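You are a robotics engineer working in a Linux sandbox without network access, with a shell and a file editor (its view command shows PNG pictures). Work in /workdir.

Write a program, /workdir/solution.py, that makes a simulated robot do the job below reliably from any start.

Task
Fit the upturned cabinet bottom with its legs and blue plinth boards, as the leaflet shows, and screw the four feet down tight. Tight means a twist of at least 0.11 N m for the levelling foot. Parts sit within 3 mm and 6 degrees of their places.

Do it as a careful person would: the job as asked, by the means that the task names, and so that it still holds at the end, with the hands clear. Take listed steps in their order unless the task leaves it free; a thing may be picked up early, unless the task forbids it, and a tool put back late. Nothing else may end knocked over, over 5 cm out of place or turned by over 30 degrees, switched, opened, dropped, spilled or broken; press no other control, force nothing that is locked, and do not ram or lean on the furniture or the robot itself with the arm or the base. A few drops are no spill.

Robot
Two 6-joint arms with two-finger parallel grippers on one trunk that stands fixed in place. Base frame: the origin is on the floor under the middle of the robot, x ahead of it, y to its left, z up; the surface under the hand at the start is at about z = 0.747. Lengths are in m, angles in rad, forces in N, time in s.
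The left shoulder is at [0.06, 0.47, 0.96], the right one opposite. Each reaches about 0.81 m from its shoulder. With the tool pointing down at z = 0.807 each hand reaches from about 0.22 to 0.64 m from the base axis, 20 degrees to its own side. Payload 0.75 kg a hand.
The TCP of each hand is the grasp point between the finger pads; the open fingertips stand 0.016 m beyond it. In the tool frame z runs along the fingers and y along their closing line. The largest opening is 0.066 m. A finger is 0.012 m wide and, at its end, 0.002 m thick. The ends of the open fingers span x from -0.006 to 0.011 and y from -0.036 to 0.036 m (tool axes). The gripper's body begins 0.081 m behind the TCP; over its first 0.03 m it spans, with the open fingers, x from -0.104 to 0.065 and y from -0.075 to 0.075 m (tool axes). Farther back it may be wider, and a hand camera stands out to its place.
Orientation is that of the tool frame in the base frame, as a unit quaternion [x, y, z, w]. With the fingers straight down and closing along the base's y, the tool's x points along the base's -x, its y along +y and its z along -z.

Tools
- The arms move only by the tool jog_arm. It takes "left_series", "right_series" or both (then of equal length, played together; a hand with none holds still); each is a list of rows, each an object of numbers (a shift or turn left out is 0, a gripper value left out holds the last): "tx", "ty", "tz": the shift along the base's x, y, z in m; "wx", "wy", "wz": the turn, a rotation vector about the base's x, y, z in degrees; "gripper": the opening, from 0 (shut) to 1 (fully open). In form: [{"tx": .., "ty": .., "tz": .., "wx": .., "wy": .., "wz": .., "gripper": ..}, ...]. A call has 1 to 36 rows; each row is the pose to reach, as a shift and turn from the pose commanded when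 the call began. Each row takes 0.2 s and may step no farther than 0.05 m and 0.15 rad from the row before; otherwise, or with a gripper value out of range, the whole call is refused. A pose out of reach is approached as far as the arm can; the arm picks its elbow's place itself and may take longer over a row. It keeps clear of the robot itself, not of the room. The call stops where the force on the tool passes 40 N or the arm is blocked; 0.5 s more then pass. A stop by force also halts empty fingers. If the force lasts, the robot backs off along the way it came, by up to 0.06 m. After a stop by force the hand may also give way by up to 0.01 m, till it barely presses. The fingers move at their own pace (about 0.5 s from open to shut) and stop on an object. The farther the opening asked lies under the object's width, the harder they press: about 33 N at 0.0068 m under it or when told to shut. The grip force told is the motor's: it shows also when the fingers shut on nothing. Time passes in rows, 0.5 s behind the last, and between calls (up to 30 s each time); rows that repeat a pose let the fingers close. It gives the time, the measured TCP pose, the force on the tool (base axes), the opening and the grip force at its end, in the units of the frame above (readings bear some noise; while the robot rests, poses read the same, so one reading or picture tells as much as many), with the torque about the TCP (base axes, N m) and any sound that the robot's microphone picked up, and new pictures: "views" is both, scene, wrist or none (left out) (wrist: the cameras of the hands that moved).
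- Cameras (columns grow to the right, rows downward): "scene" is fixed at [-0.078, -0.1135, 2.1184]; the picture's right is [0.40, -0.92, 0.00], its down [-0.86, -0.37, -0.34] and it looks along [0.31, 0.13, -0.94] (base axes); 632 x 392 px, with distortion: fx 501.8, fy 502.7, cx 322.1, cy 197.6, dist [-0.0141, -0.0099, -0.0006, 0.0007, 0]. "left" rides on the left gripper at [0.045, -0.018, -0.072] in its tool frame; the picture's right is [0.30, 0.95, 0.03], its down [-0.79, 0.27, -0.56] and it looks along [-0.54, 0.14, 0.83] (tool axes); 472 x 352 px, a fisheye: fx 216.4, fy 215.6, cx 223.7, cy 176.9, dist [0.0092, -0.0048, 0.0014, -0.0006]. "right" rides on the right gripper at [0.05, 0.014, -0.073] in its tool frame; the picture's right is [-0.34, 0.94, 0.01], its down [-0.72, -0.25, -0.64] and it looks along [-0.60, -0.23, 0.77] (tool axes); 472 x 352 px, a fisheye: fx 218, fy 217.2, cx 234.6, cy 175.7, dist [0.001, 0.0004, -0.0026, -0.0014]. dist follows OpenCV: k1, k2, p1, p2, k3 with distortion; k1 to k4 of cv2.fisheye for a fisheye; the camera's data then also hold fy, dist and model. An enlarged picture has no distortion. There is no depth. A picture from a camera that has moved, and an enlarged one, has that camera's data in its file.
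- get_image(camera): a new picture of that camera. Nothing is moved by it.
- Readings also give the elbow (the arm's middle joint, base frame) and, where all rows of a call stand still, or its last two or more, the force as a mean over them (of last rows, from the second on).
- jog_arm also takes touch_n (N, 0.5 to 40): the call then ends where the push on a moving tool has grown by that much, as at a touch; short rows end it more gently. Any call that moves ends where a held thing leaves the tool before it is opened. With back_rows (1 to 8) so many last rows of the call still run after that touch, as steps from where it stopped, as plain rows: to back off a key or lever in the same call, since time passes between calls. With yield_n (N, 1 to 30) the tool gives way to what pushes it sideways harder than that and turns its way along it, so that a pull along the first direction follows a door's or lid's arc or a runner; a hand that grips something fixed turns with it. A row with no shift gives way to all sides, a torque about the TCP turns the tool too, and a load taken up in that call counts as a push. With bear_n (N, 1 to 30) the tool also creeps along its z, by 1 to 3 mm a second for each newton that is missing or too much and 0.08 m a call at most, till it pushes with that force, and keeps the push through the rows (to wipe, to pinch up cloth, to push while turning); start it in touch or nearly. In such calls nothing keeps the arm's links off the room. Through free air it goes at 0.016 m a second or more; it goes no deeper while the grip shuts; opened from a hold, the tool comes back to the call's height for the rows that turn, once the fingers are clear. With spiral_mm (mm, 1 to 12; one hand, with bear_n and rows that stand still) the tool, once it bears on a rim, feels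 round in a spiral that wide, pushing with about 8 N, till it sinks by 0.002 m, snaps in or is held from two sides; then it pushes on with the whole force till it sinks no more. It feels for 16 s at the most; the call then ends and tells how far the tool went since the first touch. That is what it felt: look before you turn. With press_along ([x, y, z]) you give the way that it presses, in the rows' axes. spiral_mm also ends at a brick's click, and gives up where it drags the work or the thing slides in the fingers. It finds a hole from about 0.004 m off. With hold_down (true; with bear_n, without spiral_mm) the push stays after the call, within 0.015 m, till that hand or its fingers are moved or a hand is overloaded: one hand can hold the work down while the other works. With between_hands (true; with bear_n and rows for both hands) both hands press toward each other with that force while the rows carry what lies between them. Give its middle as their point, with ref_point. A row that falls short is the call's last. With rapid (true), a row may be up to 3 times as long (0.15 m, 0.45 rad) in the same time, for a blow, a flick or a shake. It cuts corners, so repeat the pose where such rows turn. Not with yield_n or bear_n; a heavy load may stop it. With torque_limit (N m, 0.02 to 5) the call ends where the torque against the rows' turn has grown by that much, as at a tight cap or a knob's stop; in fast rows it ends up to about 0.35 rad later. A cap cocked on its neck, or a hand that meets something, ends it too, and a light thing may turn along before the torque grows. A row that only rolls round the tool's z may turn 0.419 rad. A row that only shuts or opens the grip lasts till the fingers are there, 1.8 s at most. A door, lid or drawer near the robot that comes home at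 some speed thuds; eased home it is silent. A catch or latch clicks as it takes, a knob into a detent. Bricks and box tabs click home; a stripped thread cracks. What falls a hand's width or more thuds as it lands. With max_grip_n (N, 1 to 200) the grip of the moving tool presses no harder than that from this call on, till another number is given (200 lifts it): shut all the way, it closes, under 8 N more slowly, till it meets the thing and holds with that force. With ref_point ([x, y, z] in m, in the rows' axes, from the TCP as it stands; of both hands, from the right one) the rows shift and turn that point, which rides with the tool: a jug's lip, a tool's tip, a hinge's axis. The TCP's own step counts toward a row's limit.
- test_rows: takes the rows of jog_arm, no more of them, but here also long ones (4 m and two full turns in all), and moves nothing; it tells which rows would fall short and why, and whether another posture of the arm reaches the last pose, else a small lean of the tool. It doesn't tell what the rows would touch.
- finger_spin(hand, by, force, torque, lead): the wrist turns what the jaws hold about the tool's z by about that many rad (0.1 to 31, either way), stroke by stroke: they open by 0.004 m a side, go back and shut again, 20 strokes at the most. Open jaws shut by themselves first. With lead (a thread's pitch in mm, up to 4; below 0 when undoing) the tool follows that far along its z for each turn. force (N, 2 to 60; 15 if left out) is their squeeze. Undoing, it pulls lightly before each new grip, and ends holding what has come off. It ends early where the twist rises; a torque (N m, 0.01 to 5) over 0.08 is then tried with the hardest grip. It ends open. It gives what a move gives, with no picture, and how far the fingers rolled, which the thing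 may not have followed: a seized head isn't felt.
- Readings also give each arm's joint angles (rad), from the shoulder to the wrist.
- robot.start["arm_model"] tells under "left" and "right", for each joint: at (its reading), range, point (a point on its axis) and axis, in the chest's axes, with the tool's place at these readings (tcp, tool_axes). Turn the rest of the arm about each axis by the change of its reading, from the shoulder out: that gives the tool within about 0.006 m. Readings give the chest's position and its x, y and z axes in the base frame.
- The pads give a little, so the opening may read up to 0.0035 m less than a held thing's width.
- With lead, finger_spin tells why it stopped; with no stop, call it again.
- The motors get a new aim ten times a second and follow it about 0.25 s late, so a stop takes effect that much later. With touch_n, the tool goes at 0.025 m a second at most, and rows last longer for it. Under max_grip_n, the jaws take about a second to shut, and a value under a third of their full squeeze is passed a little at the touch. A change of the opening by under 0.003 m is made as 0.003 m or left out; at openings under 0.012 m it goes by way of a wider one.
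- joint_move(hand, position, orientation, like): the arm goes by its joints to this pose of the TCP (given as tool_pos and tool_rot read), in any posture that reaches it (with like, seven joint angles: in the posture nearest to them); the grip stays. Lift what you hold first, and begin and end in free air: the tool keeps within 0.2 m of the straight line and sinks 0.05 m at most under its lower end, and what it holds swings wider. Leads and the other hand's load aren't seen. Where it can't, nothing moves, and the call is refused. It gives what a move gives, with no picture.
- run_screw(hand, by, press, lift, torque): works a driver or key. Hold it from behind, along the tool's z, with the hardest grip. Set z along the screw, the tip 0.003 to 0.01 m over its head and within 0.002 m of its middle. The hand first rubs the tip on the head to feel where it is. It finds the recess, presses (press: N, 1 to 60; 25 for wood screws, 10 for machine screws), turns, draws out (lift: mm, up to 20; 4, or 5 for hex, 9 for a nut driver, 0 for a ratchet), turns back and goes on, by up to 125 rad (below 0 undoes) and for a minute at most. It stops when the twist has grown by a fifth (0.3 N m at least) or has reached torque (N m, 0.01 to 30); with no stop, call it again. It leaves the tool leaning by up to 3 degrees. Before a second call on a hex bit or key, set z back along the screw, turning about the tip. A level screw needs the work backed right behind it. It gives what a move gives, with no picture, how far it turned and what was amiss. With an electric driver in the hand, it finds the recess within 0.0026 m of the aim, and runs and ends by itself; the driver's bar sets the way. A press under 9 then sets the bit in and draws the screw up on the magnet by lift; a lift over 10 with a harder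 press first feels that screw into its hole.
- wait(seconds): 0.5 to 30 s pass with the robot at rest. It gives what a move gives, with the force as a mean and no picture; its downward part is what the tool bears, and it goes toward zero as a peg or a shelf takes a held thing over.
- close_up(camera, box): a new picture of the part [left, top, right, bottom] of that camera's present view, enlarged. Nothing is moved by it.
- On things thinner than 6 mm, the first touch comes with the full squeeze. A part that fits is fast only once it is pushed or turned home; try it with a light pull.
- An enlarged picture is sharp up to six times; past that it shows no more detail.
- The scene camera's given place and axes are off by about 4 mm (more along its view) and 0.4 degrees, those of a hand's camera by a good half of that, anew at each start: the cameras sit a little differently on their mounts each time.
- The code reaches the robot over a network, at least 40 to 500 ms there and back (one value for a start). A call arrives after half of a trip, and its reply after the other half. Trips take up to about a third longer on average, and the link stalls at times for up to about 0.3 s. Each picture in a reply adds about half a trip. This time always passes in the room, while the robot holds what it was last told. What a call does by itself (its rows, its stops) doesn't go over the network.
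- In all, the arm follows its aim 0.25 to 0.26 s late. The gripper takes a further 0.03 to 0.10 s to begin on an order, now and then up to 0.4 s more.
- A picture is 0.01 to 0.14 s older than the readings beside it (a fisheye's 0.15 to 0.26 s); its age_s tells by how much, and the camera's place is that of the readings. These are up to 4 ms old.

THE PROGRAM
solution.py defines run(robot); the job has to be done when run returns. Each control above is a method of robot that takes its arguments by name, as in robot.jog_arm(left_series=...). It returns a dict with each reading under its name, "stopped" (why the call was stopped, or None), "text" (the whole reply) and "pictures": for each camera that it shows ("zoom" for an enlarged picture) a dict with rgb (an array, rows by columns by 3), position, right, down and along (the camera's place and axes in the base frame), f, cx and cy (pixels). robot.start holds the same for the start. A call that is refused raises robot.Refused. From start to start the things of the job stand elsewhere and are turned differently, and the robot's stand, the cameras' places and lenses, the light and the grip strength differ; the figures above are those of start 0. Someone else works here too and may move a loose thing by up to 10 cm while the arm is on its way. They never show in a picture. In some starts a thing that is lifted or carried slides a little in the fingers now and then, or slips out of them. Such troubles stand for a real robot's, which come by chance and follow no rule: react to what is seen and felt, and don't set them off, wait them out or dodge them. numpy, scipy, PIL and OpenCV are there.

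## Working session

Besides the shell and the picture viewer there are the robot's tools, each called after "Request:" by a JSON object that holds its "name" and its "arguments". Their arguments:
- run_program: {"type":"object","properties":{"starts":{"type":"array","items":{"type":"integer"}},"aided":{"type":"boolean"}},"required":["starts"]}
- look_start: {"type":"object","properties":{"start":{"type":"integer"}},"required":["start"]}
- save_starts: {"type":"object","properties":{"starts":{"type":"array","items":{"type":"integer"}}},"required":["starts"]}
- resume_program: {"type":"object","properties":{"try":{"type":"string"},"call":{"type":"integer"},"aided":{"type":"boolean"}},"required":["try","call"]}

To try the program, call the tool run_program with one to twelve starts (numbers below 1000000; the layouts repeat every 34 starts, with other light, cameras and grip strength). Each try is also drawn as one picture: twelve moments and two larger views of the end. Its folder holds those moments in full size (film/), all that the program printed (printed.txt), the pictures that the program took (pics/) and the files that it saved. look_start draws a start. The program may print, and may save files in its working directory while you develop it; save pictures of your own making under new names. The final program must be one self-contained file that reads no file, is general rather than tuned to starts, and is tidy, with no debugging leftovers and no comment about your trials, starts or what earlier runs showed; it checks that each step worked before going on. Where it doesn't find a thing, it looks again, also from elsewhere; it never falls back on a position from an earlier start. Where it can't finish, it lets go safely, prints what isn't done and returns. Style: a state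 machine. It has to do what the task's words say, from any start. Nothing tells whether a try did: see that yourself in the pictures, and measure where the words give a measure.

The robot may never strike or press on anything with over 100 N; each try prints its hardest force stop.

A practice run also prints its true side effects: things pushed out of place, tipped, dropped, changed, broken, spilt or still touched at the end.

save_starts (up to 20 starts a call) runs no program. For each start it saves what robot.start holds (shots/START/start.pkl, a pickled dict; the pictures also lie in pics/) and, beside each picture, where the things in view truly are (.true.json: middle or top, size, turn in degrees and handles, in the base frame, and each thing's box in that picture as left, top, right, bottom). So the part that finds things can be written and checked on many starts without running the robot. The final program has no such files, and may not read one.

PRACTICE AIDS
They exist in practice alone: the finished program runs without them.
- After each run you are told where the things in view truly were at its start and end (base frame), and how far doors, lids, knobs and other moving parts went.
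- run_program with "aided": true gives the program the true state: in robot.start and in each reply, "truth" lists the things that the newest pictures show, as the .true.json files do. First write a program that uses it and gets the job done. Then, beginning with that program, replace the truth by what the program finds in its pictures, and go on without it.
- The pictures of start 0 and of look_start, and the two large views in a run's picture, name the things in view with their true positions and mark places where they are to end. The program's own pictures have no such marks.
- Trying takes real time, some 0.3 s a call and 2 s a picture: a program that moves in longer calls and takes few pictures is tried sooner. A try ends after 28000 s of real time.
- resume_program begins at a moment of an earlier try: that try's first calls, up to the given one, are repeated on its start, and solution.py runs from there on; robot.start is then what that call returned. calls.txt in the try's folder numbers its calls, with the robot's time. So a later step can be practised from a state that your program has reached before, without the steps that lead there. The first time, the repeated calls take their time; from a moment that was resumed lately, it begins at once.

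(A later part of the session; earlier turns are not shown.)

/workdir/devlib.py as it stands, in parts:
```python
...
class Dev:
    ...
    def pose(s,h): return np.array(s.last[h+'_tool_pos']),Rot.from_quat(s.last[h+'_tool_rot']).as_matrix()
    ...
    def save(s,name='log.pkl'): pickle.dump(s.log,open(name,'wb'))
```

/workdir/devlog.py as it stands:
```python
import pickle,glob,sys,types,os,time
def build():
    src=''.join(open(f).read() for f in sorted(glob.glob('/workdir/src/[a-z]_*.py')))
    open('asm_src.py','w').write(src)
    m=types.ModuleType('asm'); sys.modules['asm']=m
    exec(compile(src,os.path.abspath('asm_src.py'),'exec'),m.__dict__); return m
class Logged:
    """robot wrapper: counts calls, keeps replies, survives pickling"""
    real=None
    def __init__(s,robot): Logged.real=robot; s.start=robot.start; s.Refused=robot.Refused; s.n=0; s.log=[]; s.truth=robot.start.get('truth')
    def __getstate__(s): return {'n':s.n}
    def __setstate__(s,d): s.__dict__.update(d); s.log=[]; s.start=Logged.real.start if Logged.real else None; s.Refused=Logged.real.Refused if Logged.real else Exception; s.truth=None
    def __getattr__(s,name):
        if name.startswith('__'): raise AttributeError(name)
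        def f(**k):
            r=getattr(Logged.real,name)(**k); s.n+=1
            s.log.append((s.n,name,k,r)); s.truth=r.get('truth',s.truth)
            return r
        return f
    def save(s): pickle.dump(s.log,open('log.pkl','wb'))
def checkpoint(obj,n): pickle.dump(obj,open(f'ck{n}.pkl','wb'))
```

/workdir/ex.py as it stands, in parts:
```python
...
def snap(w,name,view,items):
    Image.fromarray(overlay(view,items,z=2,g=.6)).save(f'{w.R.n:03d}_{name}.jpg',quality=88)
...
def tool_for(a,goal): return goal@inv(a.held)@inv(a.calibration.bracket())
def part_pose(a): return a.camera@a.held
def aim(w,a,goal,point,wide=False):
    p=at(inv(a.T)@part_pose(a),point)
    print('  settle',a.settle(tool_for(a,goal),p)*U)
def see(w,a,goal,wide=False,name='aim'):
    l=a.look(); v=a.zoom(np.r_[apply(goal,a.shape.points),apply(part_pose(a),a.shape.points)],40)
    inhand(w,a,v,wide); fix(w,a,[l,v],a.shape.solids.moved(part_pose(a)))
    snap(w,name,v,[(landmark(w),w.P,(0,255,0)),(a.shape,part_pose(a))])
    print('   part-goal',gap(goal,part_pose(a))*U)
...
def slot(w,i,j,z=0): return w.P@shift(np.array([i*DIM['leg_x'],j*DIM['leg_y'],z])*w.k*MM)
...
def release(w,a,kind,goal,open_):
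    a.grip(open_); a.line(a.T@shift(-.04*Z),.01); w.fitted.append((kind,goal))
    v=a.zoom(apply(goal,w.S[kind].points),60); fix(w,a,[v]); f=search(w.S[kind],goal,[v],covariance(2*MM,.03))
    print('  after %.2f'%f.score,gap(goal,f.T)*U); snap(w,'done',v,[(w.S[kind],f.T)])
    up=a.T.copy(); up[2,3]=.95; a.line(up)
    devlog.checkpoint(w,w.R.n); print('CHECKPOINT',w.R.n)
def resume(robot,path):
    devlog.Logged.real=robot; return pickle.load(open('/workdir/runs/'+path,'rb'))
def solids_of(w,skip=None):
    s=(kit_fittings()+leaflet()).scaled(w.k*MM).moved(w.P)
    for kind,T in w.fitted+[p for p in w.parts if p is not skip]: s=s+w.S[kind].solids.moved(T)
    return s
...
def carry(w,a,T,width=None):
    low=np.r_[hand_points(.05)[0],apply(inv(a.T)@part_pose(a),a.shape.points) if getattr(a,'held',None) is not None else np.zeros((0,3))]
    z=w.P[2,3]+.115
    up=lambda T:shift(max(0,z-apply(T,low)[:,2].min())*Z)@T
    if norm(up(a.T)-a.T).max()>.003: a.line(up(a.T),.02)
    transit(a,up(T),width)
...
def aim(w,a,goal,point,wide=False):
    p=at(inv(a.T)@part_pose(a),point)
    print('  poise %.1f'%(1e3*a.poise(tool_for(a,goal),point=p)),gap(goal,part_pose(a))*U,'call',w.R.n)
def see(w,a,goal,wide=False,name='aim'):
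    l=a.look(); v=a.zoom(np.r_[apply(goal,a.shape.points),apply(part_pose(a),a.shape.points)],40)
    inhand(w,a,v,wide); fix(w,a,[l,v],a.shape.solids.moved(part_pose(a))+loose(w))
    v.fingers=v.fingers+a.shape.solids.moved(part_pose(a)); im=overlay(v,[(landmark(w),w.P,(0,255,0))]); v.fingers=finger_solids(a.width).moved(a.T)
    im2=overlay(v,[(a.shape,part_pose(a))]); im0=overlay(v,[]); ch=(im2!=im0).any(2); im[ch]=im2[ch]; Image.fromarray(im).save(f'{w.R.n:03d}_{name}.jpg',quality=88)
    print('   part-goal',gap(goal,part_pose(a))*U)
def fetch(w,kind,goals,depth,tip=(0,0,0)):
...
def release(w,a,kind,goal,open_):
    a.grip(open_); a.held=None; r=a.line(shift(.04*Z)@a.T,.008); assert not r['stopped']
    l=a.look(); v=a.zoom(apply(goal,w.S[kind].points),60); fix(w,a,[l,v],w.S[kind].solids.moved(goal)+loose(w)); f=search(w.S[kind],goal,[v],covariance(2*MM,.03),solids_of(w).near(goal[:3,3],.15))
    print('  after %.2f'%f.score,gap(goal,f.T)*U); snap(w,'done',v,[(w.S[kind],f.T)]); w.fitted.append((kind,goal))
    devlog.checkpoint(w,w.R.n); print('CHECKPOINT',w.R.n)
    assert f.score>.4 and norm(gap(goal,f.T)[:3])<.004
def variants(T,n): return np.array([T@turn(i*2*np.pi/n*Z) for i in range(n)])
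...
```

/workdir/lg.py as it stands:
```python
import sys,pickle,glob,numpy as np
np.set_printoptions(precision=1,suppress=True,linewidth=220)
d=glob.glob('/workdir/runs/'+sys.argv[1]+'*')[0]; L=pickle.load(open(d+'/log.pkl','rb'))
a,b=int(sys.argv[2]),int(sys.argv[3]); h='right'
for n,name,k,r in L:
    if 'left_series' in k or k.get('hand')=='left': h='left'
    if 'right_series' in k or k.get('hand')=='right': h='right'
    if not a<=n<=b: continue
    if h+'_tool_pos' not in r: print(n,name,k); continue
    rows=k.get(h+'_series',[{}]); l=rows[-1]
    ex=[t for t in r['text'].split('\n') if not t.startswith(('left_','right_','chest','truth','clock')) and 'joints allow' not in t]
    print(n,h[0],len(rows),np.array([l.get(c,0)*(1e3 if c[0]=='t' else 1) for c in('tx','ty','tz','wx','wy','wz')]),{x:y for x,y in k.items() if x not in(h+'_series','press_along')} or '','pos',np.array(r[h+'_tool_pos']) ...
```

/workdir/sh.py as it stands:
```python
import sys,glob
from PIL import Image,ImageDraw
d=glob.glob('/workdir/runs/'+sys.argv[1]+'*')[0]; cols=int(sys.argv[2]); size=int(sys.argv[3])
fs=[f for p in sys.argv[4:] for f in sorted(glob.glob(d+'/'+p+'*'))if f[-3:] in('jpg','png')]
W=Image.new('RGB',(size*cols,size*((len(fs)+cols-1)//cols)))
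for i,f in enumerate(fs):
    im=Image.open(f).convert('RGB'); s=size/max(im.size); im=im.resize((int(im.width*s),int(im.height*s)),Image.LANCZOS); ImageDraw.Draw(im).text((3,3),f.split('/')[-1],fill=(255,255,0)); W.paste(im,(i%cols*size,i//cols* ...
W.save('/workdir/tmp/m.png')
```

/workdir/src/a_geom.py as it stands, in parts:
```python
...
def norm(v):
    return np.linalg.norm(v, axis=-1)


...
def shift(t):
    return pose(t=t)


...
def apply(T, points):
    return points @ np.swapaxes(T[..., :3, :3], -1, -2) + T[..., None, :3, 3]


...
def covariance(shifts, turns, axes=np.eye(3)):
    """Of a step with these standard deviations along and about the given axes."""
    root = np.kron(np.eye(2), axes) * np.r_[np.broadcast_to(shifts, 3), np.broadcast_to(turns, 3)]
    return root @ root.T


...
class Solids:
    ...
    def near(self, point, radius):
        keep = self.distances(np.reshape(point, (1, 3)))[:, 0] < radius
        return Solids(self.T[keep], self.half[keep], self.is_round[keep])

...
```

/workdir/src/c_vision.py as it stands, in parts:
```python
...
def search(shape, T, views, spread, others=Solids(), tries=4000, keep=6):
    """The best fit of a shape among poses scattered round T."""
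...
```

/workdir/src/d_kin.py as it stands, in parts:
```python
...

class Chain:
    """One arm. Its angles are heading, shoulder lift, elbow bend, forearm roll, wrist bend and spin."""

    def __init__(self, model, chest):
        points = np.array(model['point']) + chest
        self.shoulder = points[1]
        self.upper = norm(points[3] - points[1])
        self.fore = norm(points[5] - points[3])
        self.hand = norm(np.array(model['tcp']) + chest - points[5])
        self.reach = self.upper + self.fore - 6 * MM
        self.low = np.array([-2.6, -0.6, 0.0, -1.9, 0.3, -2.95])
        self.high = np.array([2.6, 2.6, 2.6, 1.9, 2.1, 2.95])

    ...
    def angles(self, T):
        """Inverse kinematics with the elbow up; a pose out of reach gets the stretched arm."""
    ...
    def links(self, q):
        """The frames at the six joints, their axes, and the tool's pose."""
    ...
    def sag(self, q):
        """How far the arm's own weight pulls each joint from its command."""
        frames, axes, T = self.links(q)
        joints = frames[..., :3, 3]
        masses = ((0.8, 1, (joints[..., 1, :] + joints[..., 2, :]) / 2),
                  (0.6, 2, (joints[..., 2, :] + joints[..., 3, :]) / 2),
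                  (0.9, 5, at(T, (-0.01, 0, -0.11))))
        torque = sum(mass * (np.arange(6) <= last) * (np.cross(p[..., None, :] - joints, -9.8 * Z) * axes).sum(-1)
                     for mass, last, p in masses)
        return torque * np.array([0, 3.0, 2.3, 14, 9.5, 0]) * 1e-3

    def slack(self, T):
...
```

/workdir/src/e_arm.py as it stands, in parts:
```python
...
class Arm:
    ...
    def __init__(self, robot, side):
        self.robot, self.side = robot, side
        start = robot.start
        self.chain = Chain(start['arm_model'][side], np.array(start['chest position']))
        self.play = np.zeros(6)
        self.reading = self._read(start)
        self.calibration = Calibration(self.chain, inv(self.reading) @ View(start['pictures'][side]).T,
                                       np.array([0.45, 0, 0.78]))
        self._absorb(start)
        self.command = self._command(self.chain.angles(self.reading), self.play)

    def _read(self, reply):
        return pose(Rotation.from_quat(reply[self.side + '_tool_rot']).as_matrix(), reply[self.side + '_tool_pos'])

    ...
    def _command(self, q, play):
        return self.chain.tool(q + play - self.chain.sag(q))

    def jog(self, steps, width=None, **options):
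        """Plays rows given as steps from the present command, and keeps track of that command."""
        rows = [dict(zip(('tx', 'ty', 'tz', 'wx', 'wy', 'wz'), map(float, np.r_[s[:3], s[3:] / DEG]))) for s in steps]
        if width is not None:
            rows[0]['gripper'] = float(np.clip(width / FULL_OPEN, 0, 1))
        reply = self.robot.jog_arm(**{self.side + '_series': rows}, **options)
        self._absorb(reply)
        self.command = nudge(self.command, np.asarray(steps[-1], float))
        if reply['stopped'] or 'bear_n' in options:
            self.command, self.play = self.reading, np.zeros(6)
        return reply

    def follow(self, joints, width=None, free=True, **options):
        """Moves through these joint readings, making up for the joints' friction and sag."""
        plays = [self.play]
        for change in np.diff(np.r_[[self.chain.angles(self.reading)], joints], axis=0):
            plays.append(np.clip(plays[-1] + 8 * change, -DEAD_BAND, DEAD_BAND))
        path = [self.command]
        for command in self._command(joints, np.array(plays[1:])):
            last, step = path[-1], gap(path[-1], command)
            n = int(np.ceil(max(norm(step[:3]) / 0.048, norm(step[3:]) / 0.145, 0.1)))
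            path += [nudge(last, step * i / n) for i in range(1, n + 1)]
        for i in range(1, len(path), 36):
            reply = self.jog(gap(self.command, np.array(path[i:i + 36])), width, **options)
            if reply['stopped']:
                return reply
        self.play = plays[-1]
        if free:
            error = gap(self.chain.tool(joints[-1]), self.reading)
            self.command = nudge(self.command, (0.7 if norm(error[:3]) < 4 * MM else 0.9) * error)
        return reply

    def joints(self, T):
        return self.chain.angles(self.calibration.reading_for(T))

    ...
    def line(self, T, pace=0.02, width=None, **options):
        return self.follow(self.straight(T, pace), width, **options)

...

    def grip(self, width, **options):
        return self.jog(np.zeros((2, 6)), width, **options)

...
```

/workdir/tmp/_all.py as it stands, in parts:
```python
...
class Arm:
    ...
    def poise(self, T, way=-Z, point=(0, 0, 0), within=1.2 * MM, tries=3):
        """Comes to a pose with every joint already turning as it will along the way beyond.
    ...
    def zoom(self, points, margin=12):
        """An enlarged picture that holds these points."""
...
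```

```bash
cd /workdir && python3 - <<'EOF'
import re
p='src/d_kin.py'; s=open(p).read()
s=s.replace('''class Chain:
    """One arm. Its angles are heading, shoulder lift, elbow bend, forearm roll, wrist bend and spin."""
''','''class Chain:
    """One arm. Its angles are heading, shoulder lift, elbow bend, forearm roll, wrist bend and spin."""

    SOFTNESS = np.array([3.2, 3.2, 2.4, 14, 9.5, 14]) * 1e-3
''')
s=s.replace('''        return torque * np.array([0, 3.0, 2.3, 14, 9.5, 0]) * 1e-3
''','''        return torque * self.SOFTNESS

    def levers(self, T, point):
        """How a point of the tool moves with each joint."""
        frames, axes, T = self.links(self.angles(T))
        return np.cross(axes, at(T, point) - frames[:, :3, 3])
''')
open(p,'w').write(s)
p='src/e_arm.py'; s=open(p).read()
s=s.replace('''        if reply['stopped'] or 'bear_n' in options:
            self.command, self.play = self.reading, np.zeros(6)
''','''        if reply['stopped']:
            self.command, self.load = self._command(self.chain.angles(self.reading), self.play / 2), 0.0
''')
s=s.replace('''        self.play = np.zeros(6)
        self.reading = self._read(start)''','''        self.play, self.load = np.zeros(6), 0.0
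        self.reading = self._read(start)''')
s=s.replace('''    def grip(self, width, **options):''','''    def push(self, T, point, force, beyond=4 * MM, step=5 * MM, way=-Z):
        """Goes along the way toward a pose, pressing harder where it is held up, up to this force.

        Each joint is led by what the force bends it, so that nothing is shoved sideways.
        Tells how far the point of the tool stays short."""
        levers = self.chain.levers(T, point) @ way
        bend = levers * self.chain.SOFTNESS
        stiffness = 1 / (levers @ bend)

        def short():
            return (at(T, point) - at(self.T, point)) @ way
        for _ in range(40):
            before = short()
            stride = min(step, (force - self.load) / stiffness + MM, before + beyond + MM)
            if self.load >= force or before < -beyond:
                break
            q = self.joints(shift((stride / 2 - before) * way) @ T) + bend * (self.load + stiffness * stride / 2)
            if self.follow(np.array([q, q]), free=False)['stopped']:
                break
            self.load = max(0.0, self.load + stiffness * (stride - before + short()))
        return short()

    def relax(self):
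        """Stops pressing, and stays where it is."""
        self.play, self.load = np.zeros(6), 0.0
        step = gap(self.command, self._command(self.chain.angles(self.reading), self.play))
        self.jog(np.outer([0.33, 0.67, 1], step))

    def grip(self, width, **options):''')
open(p,'w').write(s)
EOF
cat >> ex.py <<'EOF'
def st(a,goal,txt): print('  %s'%txt,gap(goal,part_pose(a))*U,'F',a.force,'M',a.torque,'load %.1f w %.1f'%(a.load,a.width*1e3))
def insert(w,a,goal,depth,force=25,tip=(0,0,0)):
    for i in range(4):
        p=at(inv(a.T)@part_pose(a),tip); a.load=0.
        left=a.push(tool_for(a,goal),p,8,step=.004); st(a,goal,'push8')
        if left>depth-.003: left=a.push(tool_for(a,goal),p,14,step=.004); st(a,goal,'push14')
        if left<depth-.003:
            left=a.push(tool_for(a,goal),p,force,step=.007); st(a,goal,'home'); a.relax(); st(a,goal,'relaxed'); return
        a.relax(); see(w,a,goal,name='rim'); a.line(shift(.006*Z)@a.T,.004); aim(w,a,shift((depth+.003)*Z)@goal,tip)
    raise Exception('not in')
EOF
cat > solution.py <<'EOF'
import sys; sys.path.insert(0,'/workdir')
from ex import *
def run(robot):
    w=resume(robot,'011_start25/ck179.pkl')
    for a in w.arms.values(): a.load=0.
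    try:
        for i,j in ((-1,1),(1,1)):
            a,goal,g=fetch(w,'leg',variants(slot(w,i,j,3),4),.022*w.k)
            insert(w,a,goal,.022*w.k)
            release(w,a,'leg',goal,g.width+.009)
        for j in (-1,1):
            T=w.P@pose(rot((j>0)*np.pi*Z),np.array([0,j*68.2,0])*w.k*MM)
            a,goal,g=fetch(w,'long',T[None],.035*w.k,np.array([0,30,38])*w.k*MM)
            insert(w,a,goal,.035*w.k,15,np.array([0,30,38])*w.k*MM)
            release(w,a,'long',goal,g.width+.009)
    except Exception: traceback.print_exc(file=sys.stdout)
    w.R.save()
EOF
```

```text
(no output)
```

Request:
{"name": "resume_program", "arguments": {"try": "011_start25", "call": 179}}

```text
start 25: the program ran to its end; ended at 637 s after 149 calls; force stops 0; side effects: none; picture: runs/013_start25/film.png
truly, at the start (base frame, m): leg socket middle [0.286, 0.158, 0.786], turned -44.0 degrees; square leg middle [0.258, -0.139, 0.803], turned 179.0 degrees; leg socket middle [0.269, 0.07, 0.786], turned 76.0 degrees; square leg middle [0.319, -0.144, 0.803], turned 85.0 degrees; leg socket middle [0.263, 0.011, 0.786], turned 85.0 degrees; square leg middle [0.489, -0.202, 0.801], turned -38.0 degrees; leg socket middle [0.256, -0.061, 0.786], turned 85.0 degrees; square leg middle [0.512, -0.051, 0.801], turned 18.0 degrees; long plinth board middle [0.388, 0.222, 0.801], turned 175.0 degrees; short plinth board middle [0.278, -0.27, 0.801], turned 175.0 degrees; long plinth board middle [0.406, 0.309, 0.801], turned -10.0 degrees; short plinth board middle [0.428, -0.284, 0.801], turned 175.0 degrees; levelling foot middle [0.252, -0.205, 0.785], turned -155.0 degrees; levelling foot middle [0.313, -0.21, 0.785], turned -98.0 degrees;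 levelling foot middle [0.47, -0.348, 0.77], turned -4.0 degrees; levelling foot middle [0.434, -0.221, 0.785], turned -51.0 degrees
truly, at the end (base frame, m): leg socket middle [0.437, 0.102, 0.79], turned -96.0 degrees; square leg middle [0.437, 0.102, 0.819], turned -6.0 degrees; leg socket middle [0.367, 0.109, 0.79], turned 84.0 degrees; square leg middle [0.353, -0.029, 0.819], turned 84.0 degrees; leg socket middle [0.423, -0.036, 0.79], turned 84.0 degrees; square leg middle [0.423, -0.036, 0.819], turned -6.0 degrees; leg socket middle [0.353, -0.029, 0.79], turned 84.0 degrees; square leg middle [0.367, 0.109, 0.819], turned 84.0 degrees; long plinth board middle [0.438, 0.033, 0.815], turned 84.0 degrees; short plinth board middle [0.271, -0.268, 0.801], turned 174.0 degrees; long plinth board middle [0.354, 0.091, 0.815], turned -96.0 degrees; short plinth board middle [0.42, -0.283, 0.801], turned 174.0 degrees; levelling foot middle [0.246, -0.202, 0.785], turned -156.0 degrees; levelling foot middle [0.306, -0.208, 0.785], turned -99.0 degrees; levelling foot middle [0.47, -0.348, 0.77], turned -4.0 degrees; levelling foot middle [0.428, -0.22, 0.785], turned -52.0 degrees
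75 [-0.26 -0.22  1.25 -0.08  0.08 -0.01]
CHECKPOINT 253
long left cost 0.5 final True lean 8 [0.39 0.24 0.77] [  0.   -63.53   0.  ] call 253 0.2s
  seen 0.72 [ 6.09 -1.19 -8.82  0.35 -0.14 -0.39]
  poise 0.35988270496445385
  at [-0.13  1.27  0.54  0.24  0.04  0.29] None
  width 10.5 of 11.1 [-0.52  0.1   0.23  0.24 -0.19  0.29]
   inhand 0.81 n=302 [-0.7   0.9   0.8   0.53 -0.8   0.06] tool frame [-9.04  0.51 59.49]
   fix 0.67 n=677 [ 2.87 -1.57  1.34 -0.36 -0.45  0.12]
   part-goal [ 3.07 -1.9  46.5  -0.4   0.74 -0.24]
  poise 1.8 [ 1.19 -1.7   1.5  -0.46 -0.27  0.06] call 272
   inhand 0.83 n=305 [-0.03  0.08  0.03 -0.07 -0.06 -0.02] tool frame [-9.14  0.93 60.39]
   fix 0.67 n=633 [ 0.7  -0.3   0.41 -0.04  0.01 -0.04]
   part-goal [ 1.15 -1.2  41.68 -0.3  -0.24  0.03]
  poise 0.6 [ 0.12  0.62  2.08 -0.17 -0.15  0.21] call 275
  push8 [-0.33  1.18  1.93  0.31  0.15 -0.05] F [-0.3 -1.2 10.9] M [0.19 0.24 0.12] load 8.7 w 10.3
  home [-0.12  1.12  1.79  0.32  0.   -0.04] F [-4.6  3.3 13.8] M [-0.1   0.09  0.17] load 15.7 w 10.3
  relaxed [-1.39  2.28  3.49  0.57  0.23 -0.22] F [-5.5  5.3 -2.3] M [ 0.01 -0.08  0.04] load 0.0 w 10.3
   fix 0.65 n=861 [ 0.85 -0.46 -0.43 -0.09 -0.01  0.15]
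  after 0.68 [-0.45  1.14  0.69  0.11 -0.59  0.24]
CHECKPOINT 294
long left cost 0.0 final True lean 0 [0.4  0.29 0.77] [ 0.   63.53 -0.  ] call 294 0.1s
  seen 0.76 [  1.79  -0.44 -10.85  -0.17  -0.41  -0.06]
  poise 1.3143028121452947
  at [ 0.55  2.12  8.39  0.23 -0.14  0.16] None
  width 14.7 of 11.1 [ 1.65 -2.91  6.7  -0.5  -0.77  0.05]
   inhand 0.33 n=288 [ 0.2  -0.61  0.44 -0.59  1.63 -0.23] tool frame [ 7.32  2.38 63.37]
   fix 0.70 n=1066 [ 0.49 -0.55 -0.37 -0.01 -0.15 -0.23]
   part-goal [ 0.66 -1.19 52.21  1.55 -0.88 -0.44]
  poise 0.3 [ 0.23 -0.24 -0.81  0.04 -0.33  0.01] call 308
   inhand 0.36 n=288 [ 0.29 -0.11 -0.24  0.05  0.13 -0.01] tool frame [ 7.54  2.37 63.16]
   fix 0.69 n=1029 [-0.16 -0.34 -0.19  0.01 -0.11 -0.03]
   part-goal [-0.18 -0.25 39.9   0.33 -0.16 -0.06]
  poise 0.5 [ 0.54  0.29  0.88  0.15 -0.16  0.25] call 311
  push8 [-1.76  0.53  3.2   0.29  0.41 -0.11] F [ 0.9 -1.2 14.6] M [ 0.32  0.13 -0.04] load 8.9 w 10.3
  home [-1.7   0.29  3.19  0.05  0.34  0.07] F [-1.3  1.2 17.7] M [ 0.26  0.16 -0.19] load 15.1 w 10.3
  relaxed [-2.41  1.55  4.41  0.38  0.5   0.06] F [-3.5  6.  -1.1] M [-0.09 -0.04 -0.07] load 0.0 w 10.3
   fix 0.63 n=1419 [-0.33 -0.39 -0.47  0.1  -0.17 -0.15]
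  after 0.49 [-2.34 -0.31 -0.52 -0.03 -1.17 -0.36]
CHECKPOINT 328
```

```bash
cd /workdir; ls runs | tail -1; cat runs/013*/printed.txt | head -70
```

```text
013_start25
leg right cost 0.0 final True lean 0 [ 0.32 -0.14  0.77] [-69.86  35.54   2.79] call 179 0.3s
  seen 0.86 [  0.65  -3.67 -10.95  -0.1   -0.23  -0.04]
  poise 1.2290072363460853
  at [-1.12  0.09 -0.2   0.18  0.2   0.18] None
  width 23.0 of 24.0 [-1.51  0.21 -0.28  0.28  0.28  0.51]
   inhand 0.81 n=146 [-0.04  1.14 -0.43 -0.83 -0.08 -0.79] tool frame [ 4.3  -0.65 56.57]
   fix 0.66 n=1429 [ 3.49 -1.65  0.29 -0.14 -0.31  0.25]
   part-goal [ 3.03 -0.77 43.64  0.15  0.31  0.61]
  poise 0.7 [-0.11 -0.69 -1.83 -0.   -0.19  0.17] call 194
   inhand 0.84 n=146 [ 0.03  0.08 -0.04 -0.03 -0.01 -0.17] tool frame [ 4.57 -0.75 56.48]
   fix 0.64 n=1369 [ 0.88 -0.48 -0.72 -0.08  0.02 -0.01]
   part-goal [ 1.08 -1.42 25.82 -0.18 -0.23  0.26]
  poise 1.1 [ 0.91  0.56 -0.11  0.1  -0.07 -0.1 ] call 197
  push8 [-1.6   0.31  0.98 -0.1   0.26  0.02] F [-0.4 -0.2  9.7] M [-0.26  0.05  0.02] load 8.9 w 23.0
  home [-1.66  1.07  0.97 -0.01  0.2   0.17] F [-2.4 -2.  21.8] M [-0.36  0.08 -0.03] load 25.2 w 23.0
  relaxed [-1.77  0.64  1.3  -0.17  0.22  0.1 ] F [-2.9 -6.7  0.2] M [ 0.12 -0.04 -0.01] load 0.0 w 23.0
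   fix 0.66 n=1444 [ 1.2  -0.48  0.29  0.05 -0.12  0.15]
  after 0.75 [-0.23 -0.04  0.91 -0.19 -0.56 -0.41]
CHECKPOINT 213
leg right cost 2.2 final True lean 22 [ 0.51 -0.05  0.77] [69.86 35.54  2.79] call 213 0.1s
  seen 0.73 [ 2.7  -1.55 -7.96  0.03  0.    0.15]
  poise 1.0675401813084757
  at [-1.16  0.27  2.21 -0.03  0.09  0.27] None
  width 23.2 of 24.0 [-1.11  0.09  2.27  0.01 -0.14  0.13]
   inhand 0.82 n=92 [-1.05 -1.5  -0.13 -0.16  0.33 -0.15] tool frame [-16.35  -1.08  55.8 ]
   fix 0.69 n=754 [ 5.59 -4.   -0.23  0.17  0.08  0.38]
   part-goal [ 2.52 -2.47 44.88  0.71 -0.11  0.63]
  poise 0.2 [-0.17 -0.11 -2.07  0.02  0.12  0.02] call 230
   inhand 0.87 n=77 [ 0.03  0.05  0.    0.03  0.03 -0.09] tool frame [-17.38   0.31  54.81]
   fix 0.69 n=637 [ 0.78 -0.01 -0.61 -0.06  0.08  0.11]
   part-goal [ 0.32 -0.17 25.99  0.09 -0.03  0.12]
  poise 0.5 [-0.31 -0.42  0.68 -0.4   0.12  0.  ] call 234
  push8 [ 0.15  0.17  1.94  0.17 -0.28 -0.15] F [3.6 8.6 9.6] M [-0.22  0.25 -0.07] load 8.3 w 23.2
  home [-0.52  0.89  1.85  0.14 -0.03  0.06] F [-2.1 -3.1 18. ] M [ 0.42 -0.08  0.06] load 25.6 w 23.2
  relaxed [-0.38  0.17  2.2   0.13 -0.17 -0.09] F [-0.4 -0.6 -0.8] M [-0.08  0.02  0.02] load 0.0 w 23.2
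   fix 0.75 n=811 [ 0.38 -0.59 -0.24 -0.02 -0.06  0.42]
  after 0.75 [-0.26 -0.22  1.25 -0.08  0.08 -0.01]
CHECKPOINT 253
long left cost 0.5 final True lean 8 [0.39 0.24 0.77] [  0.   -63.53   0.  ] call 253 0.2s
  seen 0.72 [ 6.09 -1.19 -8.82  0.35 -0.14 -0.39]
  poise 0.35988270496445385
  at [-0.13  1.27  0.54  0.24  0.04  0.29] None
  width 10.5 of 11.1 [-0.52  0.1   0.23  0.24 -0.19  0.29]
   inhand 0.81 n=302 [-0.7   0.9   0.8   0.53 -0.8   0.06] tool frame [-9.04  0.51 59.49]
   fix 0.67 n=677 [ 2.87 -1.57  1.34 -0.36 -0.45  0.12]
   part-goal [ 3.07 -1.9  46.5  -0.4   0.74 -0.24]
  poise 1.8 [ 1.19 -1.7   1.5  -0.46 -0.27  0.06] call 272
   inhand 0.83 n=305 [-0.03  0.08  0.03 -0.07 -0.06 -0.02] tool frame [-9.14  0.93 60.39]
   fix 0.67 n=633 [ 0.7  -0.3   0.41 -0.04  0.01 -0.04]
   part-goal [ 1.15 -1.2  41.68 -0.3  -0.24  0.03]
  poise 0.6 [ 0.12  0.62  2.08 -0.17 -0.15  0.21] call 275
  push8 [-0.33  1.18  1.93  0.31  0.15 -0.05] F [-0.3 -1.2 10.9] M [0.19 0.24 0.12] load 8.7 w 10.3
  home [-0.12  1.12  1.79  0.32  0.   -0.04] F [-4.6  3.3 13.8] M [-0.1   0.09  0.17] load 15.7 w 10.3
  relaxed [-1.39  2.28  3.49  0.57  0.23 -0.22] F [-5.5  5.3 -2.3] M [ 0.01 -0.08  0.04] load 0.0 w 10.3
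   fix 0.65 n=861 [ 0.85 -0.46 -0.43 -0.09 -0.01  0.15]
  after 0.68 [-0.45  1.14  0.69  0.11 -0.59  0.24]
CHECKPOINT 294
long left cost 0.0 final True lean 0 [0.4  0.29 0.77] [ 0.   63.53 -0.  ] call 294 0.1s
  seen 0.76 [  1.79  -0.44 -10.85  -0.17  -0.41  -0.06]
  poise 1.3143028121452947
  at [ 0.55  2.12  8.39  0.23 -0.14  0.16] None
  width 14.7 of 11.1 [ 1.65 -2.91  6.7  -0.5  -0.77  0.05]
   inhand 0.33 n=288 [ 0.2  -0.61  0.44 -0.59  1.63 -0.23] tool frame [ 7.32  2.38 63.37]
   fix 0.70 n=1066 [ 0.49 -0.55 -0.37 -0.01 -0.15 -0.23]
   part-goal [ 0.66 -1.19 52.21  1.55 -0.88 -0.44]
  poise 0.3 [ 0.23 -0.24 -0.81  0.04 -0.33  0.01] call 308
   inhand 0.36 n=288 [ 0.29 -0.11 -0.24  0.05  0.13 -0.01] tool frame [ 7.54  2.37 63.16]
   fix 0.69 n=1029 [-0.16 -0.34 -0.19  0.01 -0.11 -0.03]
   part-goal [-0.18 -0.25 39.9   0.33 -0.16 -0.06]
  poise 0.5 [ 0.54  0.29  0.88  0.15 -0.16  0.25] call 311
```

```bash
cd /workdir && ls runs/013_start25 runs/013_start25/film | tr '\n' ' '; python3 sh.py 013 3 520 294_ 29[5-9]_ 30?_ 31?_ 328_; python3 lg.py 013 296 312
```

```text
runs/013_start25: 184_see.jpg 193_aim.jpg 196_aim.jpg 213_done.jpg 217_see.jpg 228_aim.jpg 232_aim.jpg 253_done.jpg 259_see.jpg 269_aim.jpg 274_aim.jpg 294_done.jpg 298_see.jpg 307_aim.jpg 310_aim.jpg 328_done.jpg asm_src.py calls.txt ck213.pkl ck253.pkl ck294.pkl ck328.pkl film film.png log.pkl pics printed.txt solution.py  runs/013_start25/film: 00_0s.png 01_30s.png 02_63s.png 03_90s.png 04_119s.png 05_168s.png 06_204s.png 07_272s.png 08_343s.png 09_427s.png 10_534s.png 11_637s.png 296 l 13 [-59.5 251.1 -17.7   3.1   6.   84.9]  pos [402.7 293.  912.1] F [ 6.1 -3.7 -0.1] M [0.0, 0.05, -0.04] w 27.2 0N 
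297 l 2 [ -3.1  -3.9 -37.9   0.6   1.1  -0.7]  pos [401.7 293.7 882.9] F [ 0.4 -0.3  2.4] M [0.02, 0.06, 0.01] w 27.2 0N 
298 close_up {'camera': 'left', 'box': [74, 0, 417, 343]}
299 l 7 [  2.5   1.  -33.2  -0.3  -0.5  -0.6]  pos [401.5 290.1 848.9] F [-0.9 -0.4  2.1] M [-0.05, -0.04, 0.11] w 27.2 0N 
300 l 4 [  0.5   0.4 -27.6  -0.1  -0.1   0.9]  pos [402.9 293.  829.9] F [-6.5  4.9 21.8] M [0.41, 0.24, 0.06] w 28.0 2N 
301 l 2 [0. 0. 0. 0. 0. 0.]  pos [403.9 287.9 828.2] F [-3.5  0.  16. ] M [-0.14, 0.16, -0.3] w 14.7 33N 
302 l 5 [ 7.2 -7.8 46.9 -1.6 -2.5 -0. ]  pos [403.  285.9 853.9] F [ 0.2 -0.1 -5.4] M [-0.05, -0.11, -0.02] w 10.3 33N 
303 l 6 [ -2.6   2.  103.9   0.1  -0.1   0.3]  pos [404.7 285.6 958. ] F [ 0.3 -0.7 -4.2] M [-0.05, -0.07, -0.03] w 10.3 34N 
304 l 12 [ -79.6 -258.5   -5.1    3.1    0.   -86.1]  pos [327.3  30.8 958. ] F [-4.9  8.5 -3.7] M [-0.08, -0.08, 0.07] w 10.5 34N 
305 l 4 [  5.5   4.9 -67.1   0.8  -0.1   0.5]  pos [330.2  31.3 895.5] F [-0.2 -1.2  0.1] M [-0.03, 0.07, -0.02] w 10.3 32N 
306 get_image {'camera': 'left'}
307 close_up {'camera': 'left', 'box': [100, 0, 444, 344]}
308 l 6 [ -0.1   1.6 -11.7  -1.6   1.1   0.2]  pos [330.6  33.2 882.9] F [-1.2  1.1 -0.2] M [-0.09, 0.0, -0.05] w 10.3 33N 
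309 get_image {'camera': 'left'}
310 close_up {'camera': 'left', 'box': [99, 0, 443, 344]}
311 l 6 [ 0.2  0.3 -4.6 -0.1  0.2 -0. ]  pos [331.2  33.7 879.4] F [-0.2 -1.4  0.3] M [0.06, 0.02, 0.06] w 10.3 33N 
312 l 2 [-0.7  0.4 -3.6  0.1  0.3 -0.2]  pos [330.3  34.8 875.2] F [-1.1  1.5  0.4] M [-0.08, -0.03, 0.05] w 10.3 34N 
```

View /workdir/tmp/m.png

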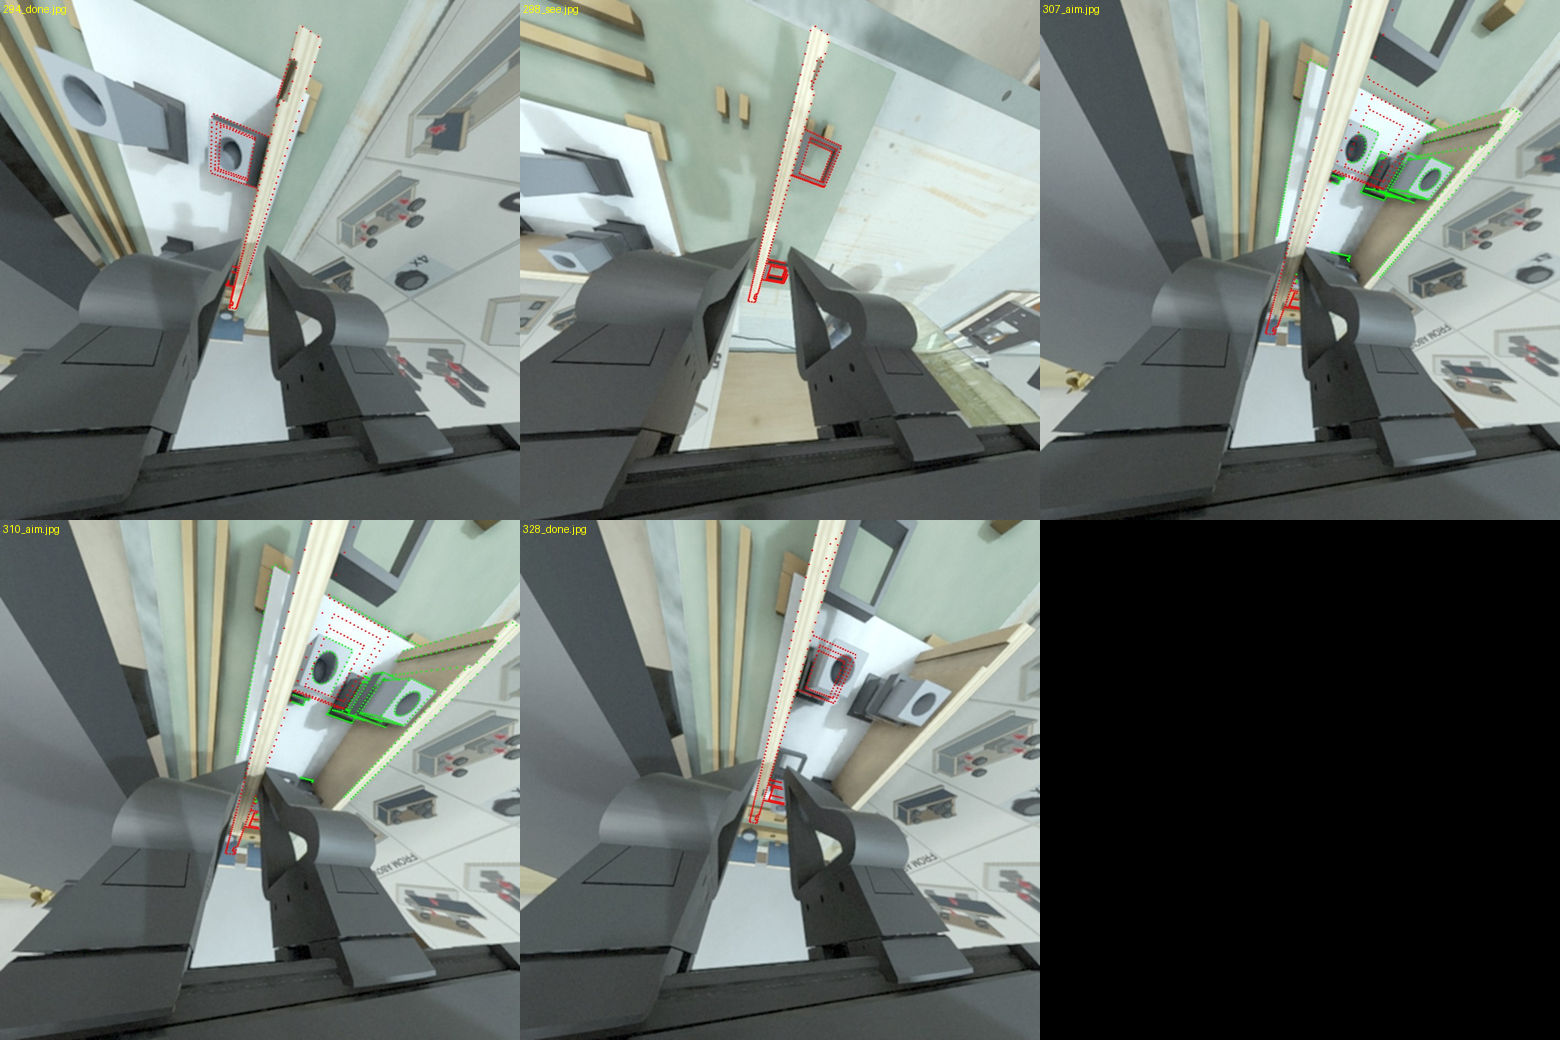

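```bash
cd /workdir && cat >> ex.py <<'EOF'
def pick(w,a,part,G,g):
    kind,T=part; sh=w.S[kind]; a.held=None
    carry(w,a,T@G,g.opening); a.line(shift(.05*Z)@T@G)
    for i in range(5):
        v=a.zoom(apply(T,sh.points),45)
        oth=solids_of(w,part).near(T[:3,3],.15)
        f=search(sh,T,[v],covariance([6*MM,6*MM,6*MM],[.02,.02,.06]),oth)
        if f.score<.6: f=max(f,search(sh,T,[v],covariance([35*MM,35*MM,2*MM],[.01,.01,.1]),oth,tries=30000),key=lambda f:f.score)
        print('  seen %.2f'%f.score,gap(T,f.T)*U,w.R.n); snap(w,'see',v,[(sh,f.T)])
        d=norm(gap(T,f.T)[:3]); T=part[1]=f.T
        if i and d<.003: break
        print('  poise',a.poise(shift(.032*Z)@T@G,within=1.5*MM)*1e3)
    r=a.line(T@G,.008); print('  at',gap(T@G,a.T)*U,r['stopped'])
    a.grip(0); print('  width %.1f of %.1f'%(a.width*1e3,g.width*1e3),gap(T@G,a.T)*U)
    a.held=inv(a.camera)@T; a.shape=sh
    r=a.line(shift(.035*Z)@a.T,.008); assert not r['stopped'],r['stopped']
EOF
cat > solution.py <<'EOF'
import sys; sys.path.insert(0,'/workdir')
from ex import *
def run(robot):
    w=resume(robot,'013_start25/ck294.pkl')
    try:
        for j in (1,):
            T=w.P@pose(rot((j>0)*np.pi*Z),np.array([0,j*68.2,0])*w.k*MM)
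            a,goal,g=fetch(w,'long',T[None],.035*w.k,np.array([0,30,38])*w.k*MM)
            insert(w,a,goal,.035*w.k,15,np.array([0,30,38])*w.k*MM)
            release(w,a,'long',goal,g.width+.009)
        for i in (-1,1):
            T=w.P@pose(rot(np.pi/2*Z),np.array([i*112.1,0,0])*w.k*MM)
            a,goal,g=fetch(w,'short',variants(T,2),.0697*w.k)
            insert(w,a,goal,.0697*w.k,15)
            release(w,a,'short',goal,g.width+.009)
        a,goal,g=fetch(w,'foot',variants(slot(w,-1,1,72.85),12),.014*w.k,(0,0,-.013))
        w.cur=a,goal,g; devlog.checkpoint(w,w.R.n); print('CHECKPOINT',w.R.n)
    except Exception: traceback.print_exc(file=sys.stdout)
    w.R.save()
EOF
```

```text
(no output)
```

Request:
{"name": "resume_program", "arguments": {"try": "013_start25", "call": 294}}

```text
start 25: the program ran to its end; ended at 851 s after 166 calls; force stops 0; side effects: pb foot1 is still touched; picture: runs/014_start25/film.png
truly, at the start (base frame, m): leg socket middle [0.286, 0.158, 0.786], turned -44.0 degrees; square leg middle [0.258, -0.139, 0.803], turned 179.0 degrees; leg socket middle [0.269, 0.07, 0.786], turned 76.0 degrees; square leg middle [0.319, -0.144, 0.803], turned 85.0 degrees; leg socket middle [0.263, 0.011, 0.786], turned 85.0 degrees; square leg middle [0.489, -0.202, 0.801], turned -38.0 degrees; leg socket middle [0.256, -0.061, 0.786], turned 85.0 degrees; square leg middle [0.512, -0.051, 0.801], turned 18.0 degrees; long plinth board middle [0.388, 0.222, 0.801], turned 175.0 degrees; short plinth board middle [0.278, -0.27, 0.801], turned 175.0 degrees; long plinth board middle [0.406, 0.309, 0.801], turned -10.0 degrees; short plinth board middle [0.428, -0.284, 0.801], turned 175.0 degrees; levelling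 foot middle [0.252, -0.205, 0.785], turned -155.0 degrees; levelling foot middle [0.313, -0.21, 0.785], turned -98.0 degrees; levelling foot middle [0.47, -0.348, 0.77], turned -4.0 degrees; levelling foot middle [0.434, -0.221, 0.785], turned -51.0 degrees
truly, at the end (base frame, m): leg socket middle [0.449, 0.098, 0.801], turned -91.0 degrees; square leg middle [0.54, 0.092, 0.788], turned 173.0 degrees; leg socket middle [0.367, 0.108, 0.79], turned 84.0 degrees; square leg middle [0.352, -0.03, 0.819], turned 84.0 degrees; leg socket middle [0.423, -0.037, 0.79], turned 84.0 degrees; square leg middle [0.423, -0.038, 0.819], turned -6.0 degrees; leg socket middle [0.353, -0.03, 0.79], turned 84.0 degrees; square leg middle [0.367, 0.108, 0.819], turned 84.0 degrees; long plinth board middle [0.495, 0.028, 0.803], turned 82.0 degrees; short plinth board middle [0.405, 0.138, 0.815], turned -6.0 degrees; long plinth board middle [0.35, 0.039, 0.815], turned -96.0 degrees; short plinth board middle [0.383, -0.068, 0.815], turned 175.0 degrees; levelling foot middle [0.246, -0.202, 0.785], turned -156.0 degrees; levelling foot middle [0.354, -0.031, 0.862], turned -126.0 degrees; levelling foot middle [0.47, -0.348, 0.77], turned -4.0 degrees; levelling foot middle [0.428, -0.22, 0.785], turned -52.0 degrees
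 0.01  0.62]
   inhand 0.91 n=71 [ 0.13  0.69  0.25  0.92 -0.12 -0.07] tool frame [ 3.9   0.09 56.89]
   fix 0.59 n=617 [ 0.02 -0.69 -0.45 -0.1   0.06 -0.13]
   part-goal [ 0.49 -0.23 29.67 -0.15 -1.09  0.15]
  poise 1.0 [ 0.79  0.56  0.35  0.36  0.09 -0.03] call 391
  press {'bear_n': 2} -> [ 1.24  0.68  1.84  0.43 -0.03 -0.06] [0.  0.2 4.7] 
short left cost 0.0 final True lean 0 [ 0.23 -0.08  0.76] [104.42   0.     0.  ] call 394 0.1s
  seen 0.88 [ 1.03 -0.26 -0.44  0.01  0.02  0.44] 400
  poise 1.3486347851396723
  seen 0.90 [-0.15  0.3   0.57 -0.02 -0.01 -0.16] 403
  at [ 0.46 -2.05  2.88 -0.23  0.15  0.11] None
  width 10.0 of 11.1 [ 0.16 -1.94  1.98 -0.32  0.07 -0.05]
   inhand 0.76 n=110 [-0.29  1.84  0.23  0.13 -0.25  0.23] tool frame [ 5.94  1.54 58.56]
   fix 0.50 n=2230 [ 2.71 -0.83 -0.61 -0.05 -0.08 -0.08]
   part-goal [ 4.18 -0.22 86.01 -0.33 -0.11  0.02]
  poise 0.9 [-0.37 -0.85  0.04  0.04 -0.   -0.01] call 413
   inhand 0.79 n=97 [-0.05  0.04  0.02  0.   -0.07  0.01] tool frame [ 5.56  0.79 58.57]
   fix 0.52 n=2022 [ 0.43  0.01 -0.45 -0.01  0.1   0.02]
   part-goal [-0.21 -1.33 72.79 -0.08  0.03 -0.09]
  poise 0.7 [-0.71 -0.08  0.06  0.04 -0.03  0.02] call 416
  push8 [-0.45  0.35  0.62  0.12  0.25  0.09] F [-0.5  1.2 14.5] M [ 0.19  0.42 -0.05] load 9.0 w 10.0
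  home [-0.35  0.26  0.61  0.12  0.14  0.09] F [-2.6  3.2 17.3] M [ 0.07  0.3  -0.05] load 15.0 w 10.0
  relaxed [-0.36  0.26  0.82  0.12  0.14  0.09] F [-1.6 -0.1  0.6] M [ 0.1  -0.03  0.02] load 0.0 w 10.0
   fix 0.50 n=1470 [ 0.53 -1.24 -1.56  0.08 -0.   -0.01]
  after 0.87 [-0.8  -0.36  0.1   0.14 -0.45  0.02]
CHECKPOINT 440
foot right cost 0.6 final True lean 8 [ 0.31 -0.21  0.79] [-69.86  35.54  67.86] call 440 1.2s
  seen 0.76 [  1.39  -4.9  -11.28   0.02  -0.18  -0.47] 445
  poise 0.9343116563775452
  seen 0.75 [ 0.1   0.51  0.21 -0.06 -0.41  0.03] 447
  at [ 0.92 -1.1   5.17  0.11 -0.37 -0.43] None
  width 38.2 of 39.2 [-0.06 -0.01  5.28  0.22 -0.31 -0.18]
   inhand 0.76 n=153 [-0.54  1.1   0.02  0.39 -0.35 -0.21] tool frame [ 1.97  1.12 19.16]
   fix 0.48 n=948 [ 0.85  0.09  0.02  0.06 -0.21  0.13]
   part-goal [ 0.63  2.32 34.02 -0.04 -0.77  0.46]
  poise 0.5 [ 0.02  0.52  0.39 -0.07 -0.02  0.01] call 457
   inhand 0.76 n=153 [ 0.02 -0.01 -0.02  0.02 -0.03  0.01] tool frame [ 1.94  1.12 19.06]
   fix 0.47 n=915 [ 0.55 -0.04  0.82  0.02 -0.01  0.1 ]
   part-goal [ 0.73  0.25 21.96  0.05  0.    0.12]
  poise 0.4 [-0.38  0.1  -1.96  0.04  0.02 -0.12] call 460
CHECKPOINT 460
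```

```bash
cd /workdir; ls runs | tail -1; head -3 runs/013*/calls.txt | cut -c1-200; tail -2 runs/013*/calls.txt | cut -c1-200;  cat runs/014*/printed.txt | head -50
```

```text
014_start25
1 7.0 s jog_arm
2 10.4 s jog_arm
3 10.7 s get_image
327 636.6 s get_image
328 637.0 s close_up
long left cost 0.0 final True lean 0 [0.4  0.29 0.77] [ 0.   63.53 -0.  ] call 294 0.1s
  seen 0.76 [ -8.44   1.77 -10.49  -0.29  -0.21  -0.  ] 298
  poise 0.7960571055917071
  seen 0.84 [-39.49   9.04  -0.6   -0.    -0.05  -0.04] 300
  poise 0.8311039209108417
  seen 0.79 [ 0.5  -0.37  0.91 -0.02 -0.17 -0.01] 302
  at [-1.11  0.33  0.54  0.13 -0.    0.22] None
  width 10.5 of 11.1 [-1.    0.33  0.04  0.13 -0.    0.23]
   inhand 0.72 n=326 [-0.43  1.61  2.86 -0.18 -0.8   0.21] tool frame [ 2.51  1.34 59.28]
   fix 0.43 n=970 [ 0.76 -0.33 -0.57 -0.08 -0.06  0.19]
   part-goal [ 1.51 -0.55 50.39 -0.73 -0.12 -0.44]
  poise 1.0 [ 0.92  0.45  0.45  0.19 -0.03  0.06] call 311
   inhand 0.72 n=292 [ 0.07 -0.15  0.14  0.17 -0.1   0.01] tool frame [ 2.58  1.18 59.41]
   fix 0.45 n=1064 [ 0.68 -0.53 -0.46 -0.11 -0.13  0.24]
   part-goal [ 1.48  0.29 40.68  0.2   0.08  0.23]
  poise 0.6 [-0.28 -0.58  0.22 -0.15  0.05 -0.17] call 314
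  push8 [-1.1   0.76  1.58  0.15  0.13  0.18] F [-4.2  6.3 11.2] M [-0.23  0.05 -0.08] load 8.9 w 10.3
  home [-1.1   0.67  1.49  0.15  0.13  0.01] F [ 1.4 -2.9 17.4] M [ 0.35 -0.01  0.09] load 15.9 w 10.3
  relaxed [-1.27  0.85  1.61  0.24  0.38  0.01] F [ 1.5 -3.5  1.5] M [0.   0.03 0.01] load 0.0 w 10.3
   fix 0.45 n=1492 [ 0.87 -0.12 -0.25  0.02  0.05  0.01]
  after 0.71 [-0.83  0.34 -0.21 -0.57 -0.32  0.06]
CHECKPOINT 332
short right cost 0.1 final True lean 0 [ 0.43 -0.28  0.77] [-104.42    0.      0.  ] call 332 0.2s
  seen 0.68 [-0.49 -5.12 -5.11 -0.54  0.03 -0.72] 337
  poise 0.5211254239531139
  seen 0.74 [-0.43 -0.22 -2.89 -0.04 -0.07  0.24] 339
  at [ 0.41 -0.5   0.87 -0.26 -0.06 -0.01] None
  width 10.0 of 11.1 [ 0.52 -0.36 -0.05 -0.29 -0.18 -0.02]
   inhand 0.66 n=72 [-0.28  0.15  0.66  0.57 -0.32 -0.02] tool frame [ 4.48  0.72 56.96]
   fix 0.47 n=2562 [ 2.31  0.31  0.5   0.05 -0.31  0.49]
   part-goal [ 5.64 -0.48 86.71 -0.34 -0.68  0.04]
  poise 0.7 [ 0.38  0.62  0.8   0.12  0.15 -0.31] call 349
   inhand 0.73 n=71 [-0.02 -0.    0.07  0.04 -0.01 -0.1 ] tool frame [ 4.3   1.11 57.58]
   fix 0.47 n=2427 [ 0.57 -0.06 -0.12 -0.06  0.01  0.09]
   part-goal [ 0.99  0.08 73.65  0.05  0.09 -0.2 ]
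  poise 1.0 [-0.34  0.94 -0.16  0.12 -0.12  0.21] call 352
  push8 [ 0.07  0.05  2.66  0.03 -0.01  0.09] F [ 0.5  1.  13.3] M [-0.3   0.29 -0.06] load 8.9 w 10.0
  home [ 0.16  0.16  2.66  0.03 -0.01 -0.03] F [-2.4 -2.7 15.8] M [-0.08  0.38 -0.07] load 15.6 w 10.0
  relaxed [ 0.14 -0.03  2.86  0.03 -0.01 -0.04] F [-3.1 -2.8  1.2] M [ 0.06 -0.22 -0.05] load 0.0 w 10.0
   fix 0.46 n=1371 [ 0.98  0.25 -0.43  0.01 -0.14 -0.18]
  after 0.84 [-0.8  -0.65  0.4  -0.06 -0.24 -0.49]
CHECKPOINT 375
short right cost 3.1 final False lean 0 [ 0.28 -0.27  0.77] [-126.68  163.94  -14.9 ] call 375 1.2s
  seen 0.85 [ 3.29 -3.82 -7.52 -0.31  0.18 -0.34] 379
  poise 0.4155975116357559
  seen 0.89 [-0.45 -0.44 -2.66  0.14  0.12  0.07] 382
  at [-0.02  0.4   0.59 -0.12  0.15  0.4 ] None
  width 10.0 of 11.1 [-0.17  0.56  0.27  0.1   0.01  0.62]
   inhand 0.91 n=71 [ 0.13  0.69  0.25  0.92 -0.12 -0.07] tool frame [ 3.9   0.09 56.89]
   fix 0.59 n=617 [ 0.02 -0.69 -0.45 -0.1   0.06 -0.13]
```

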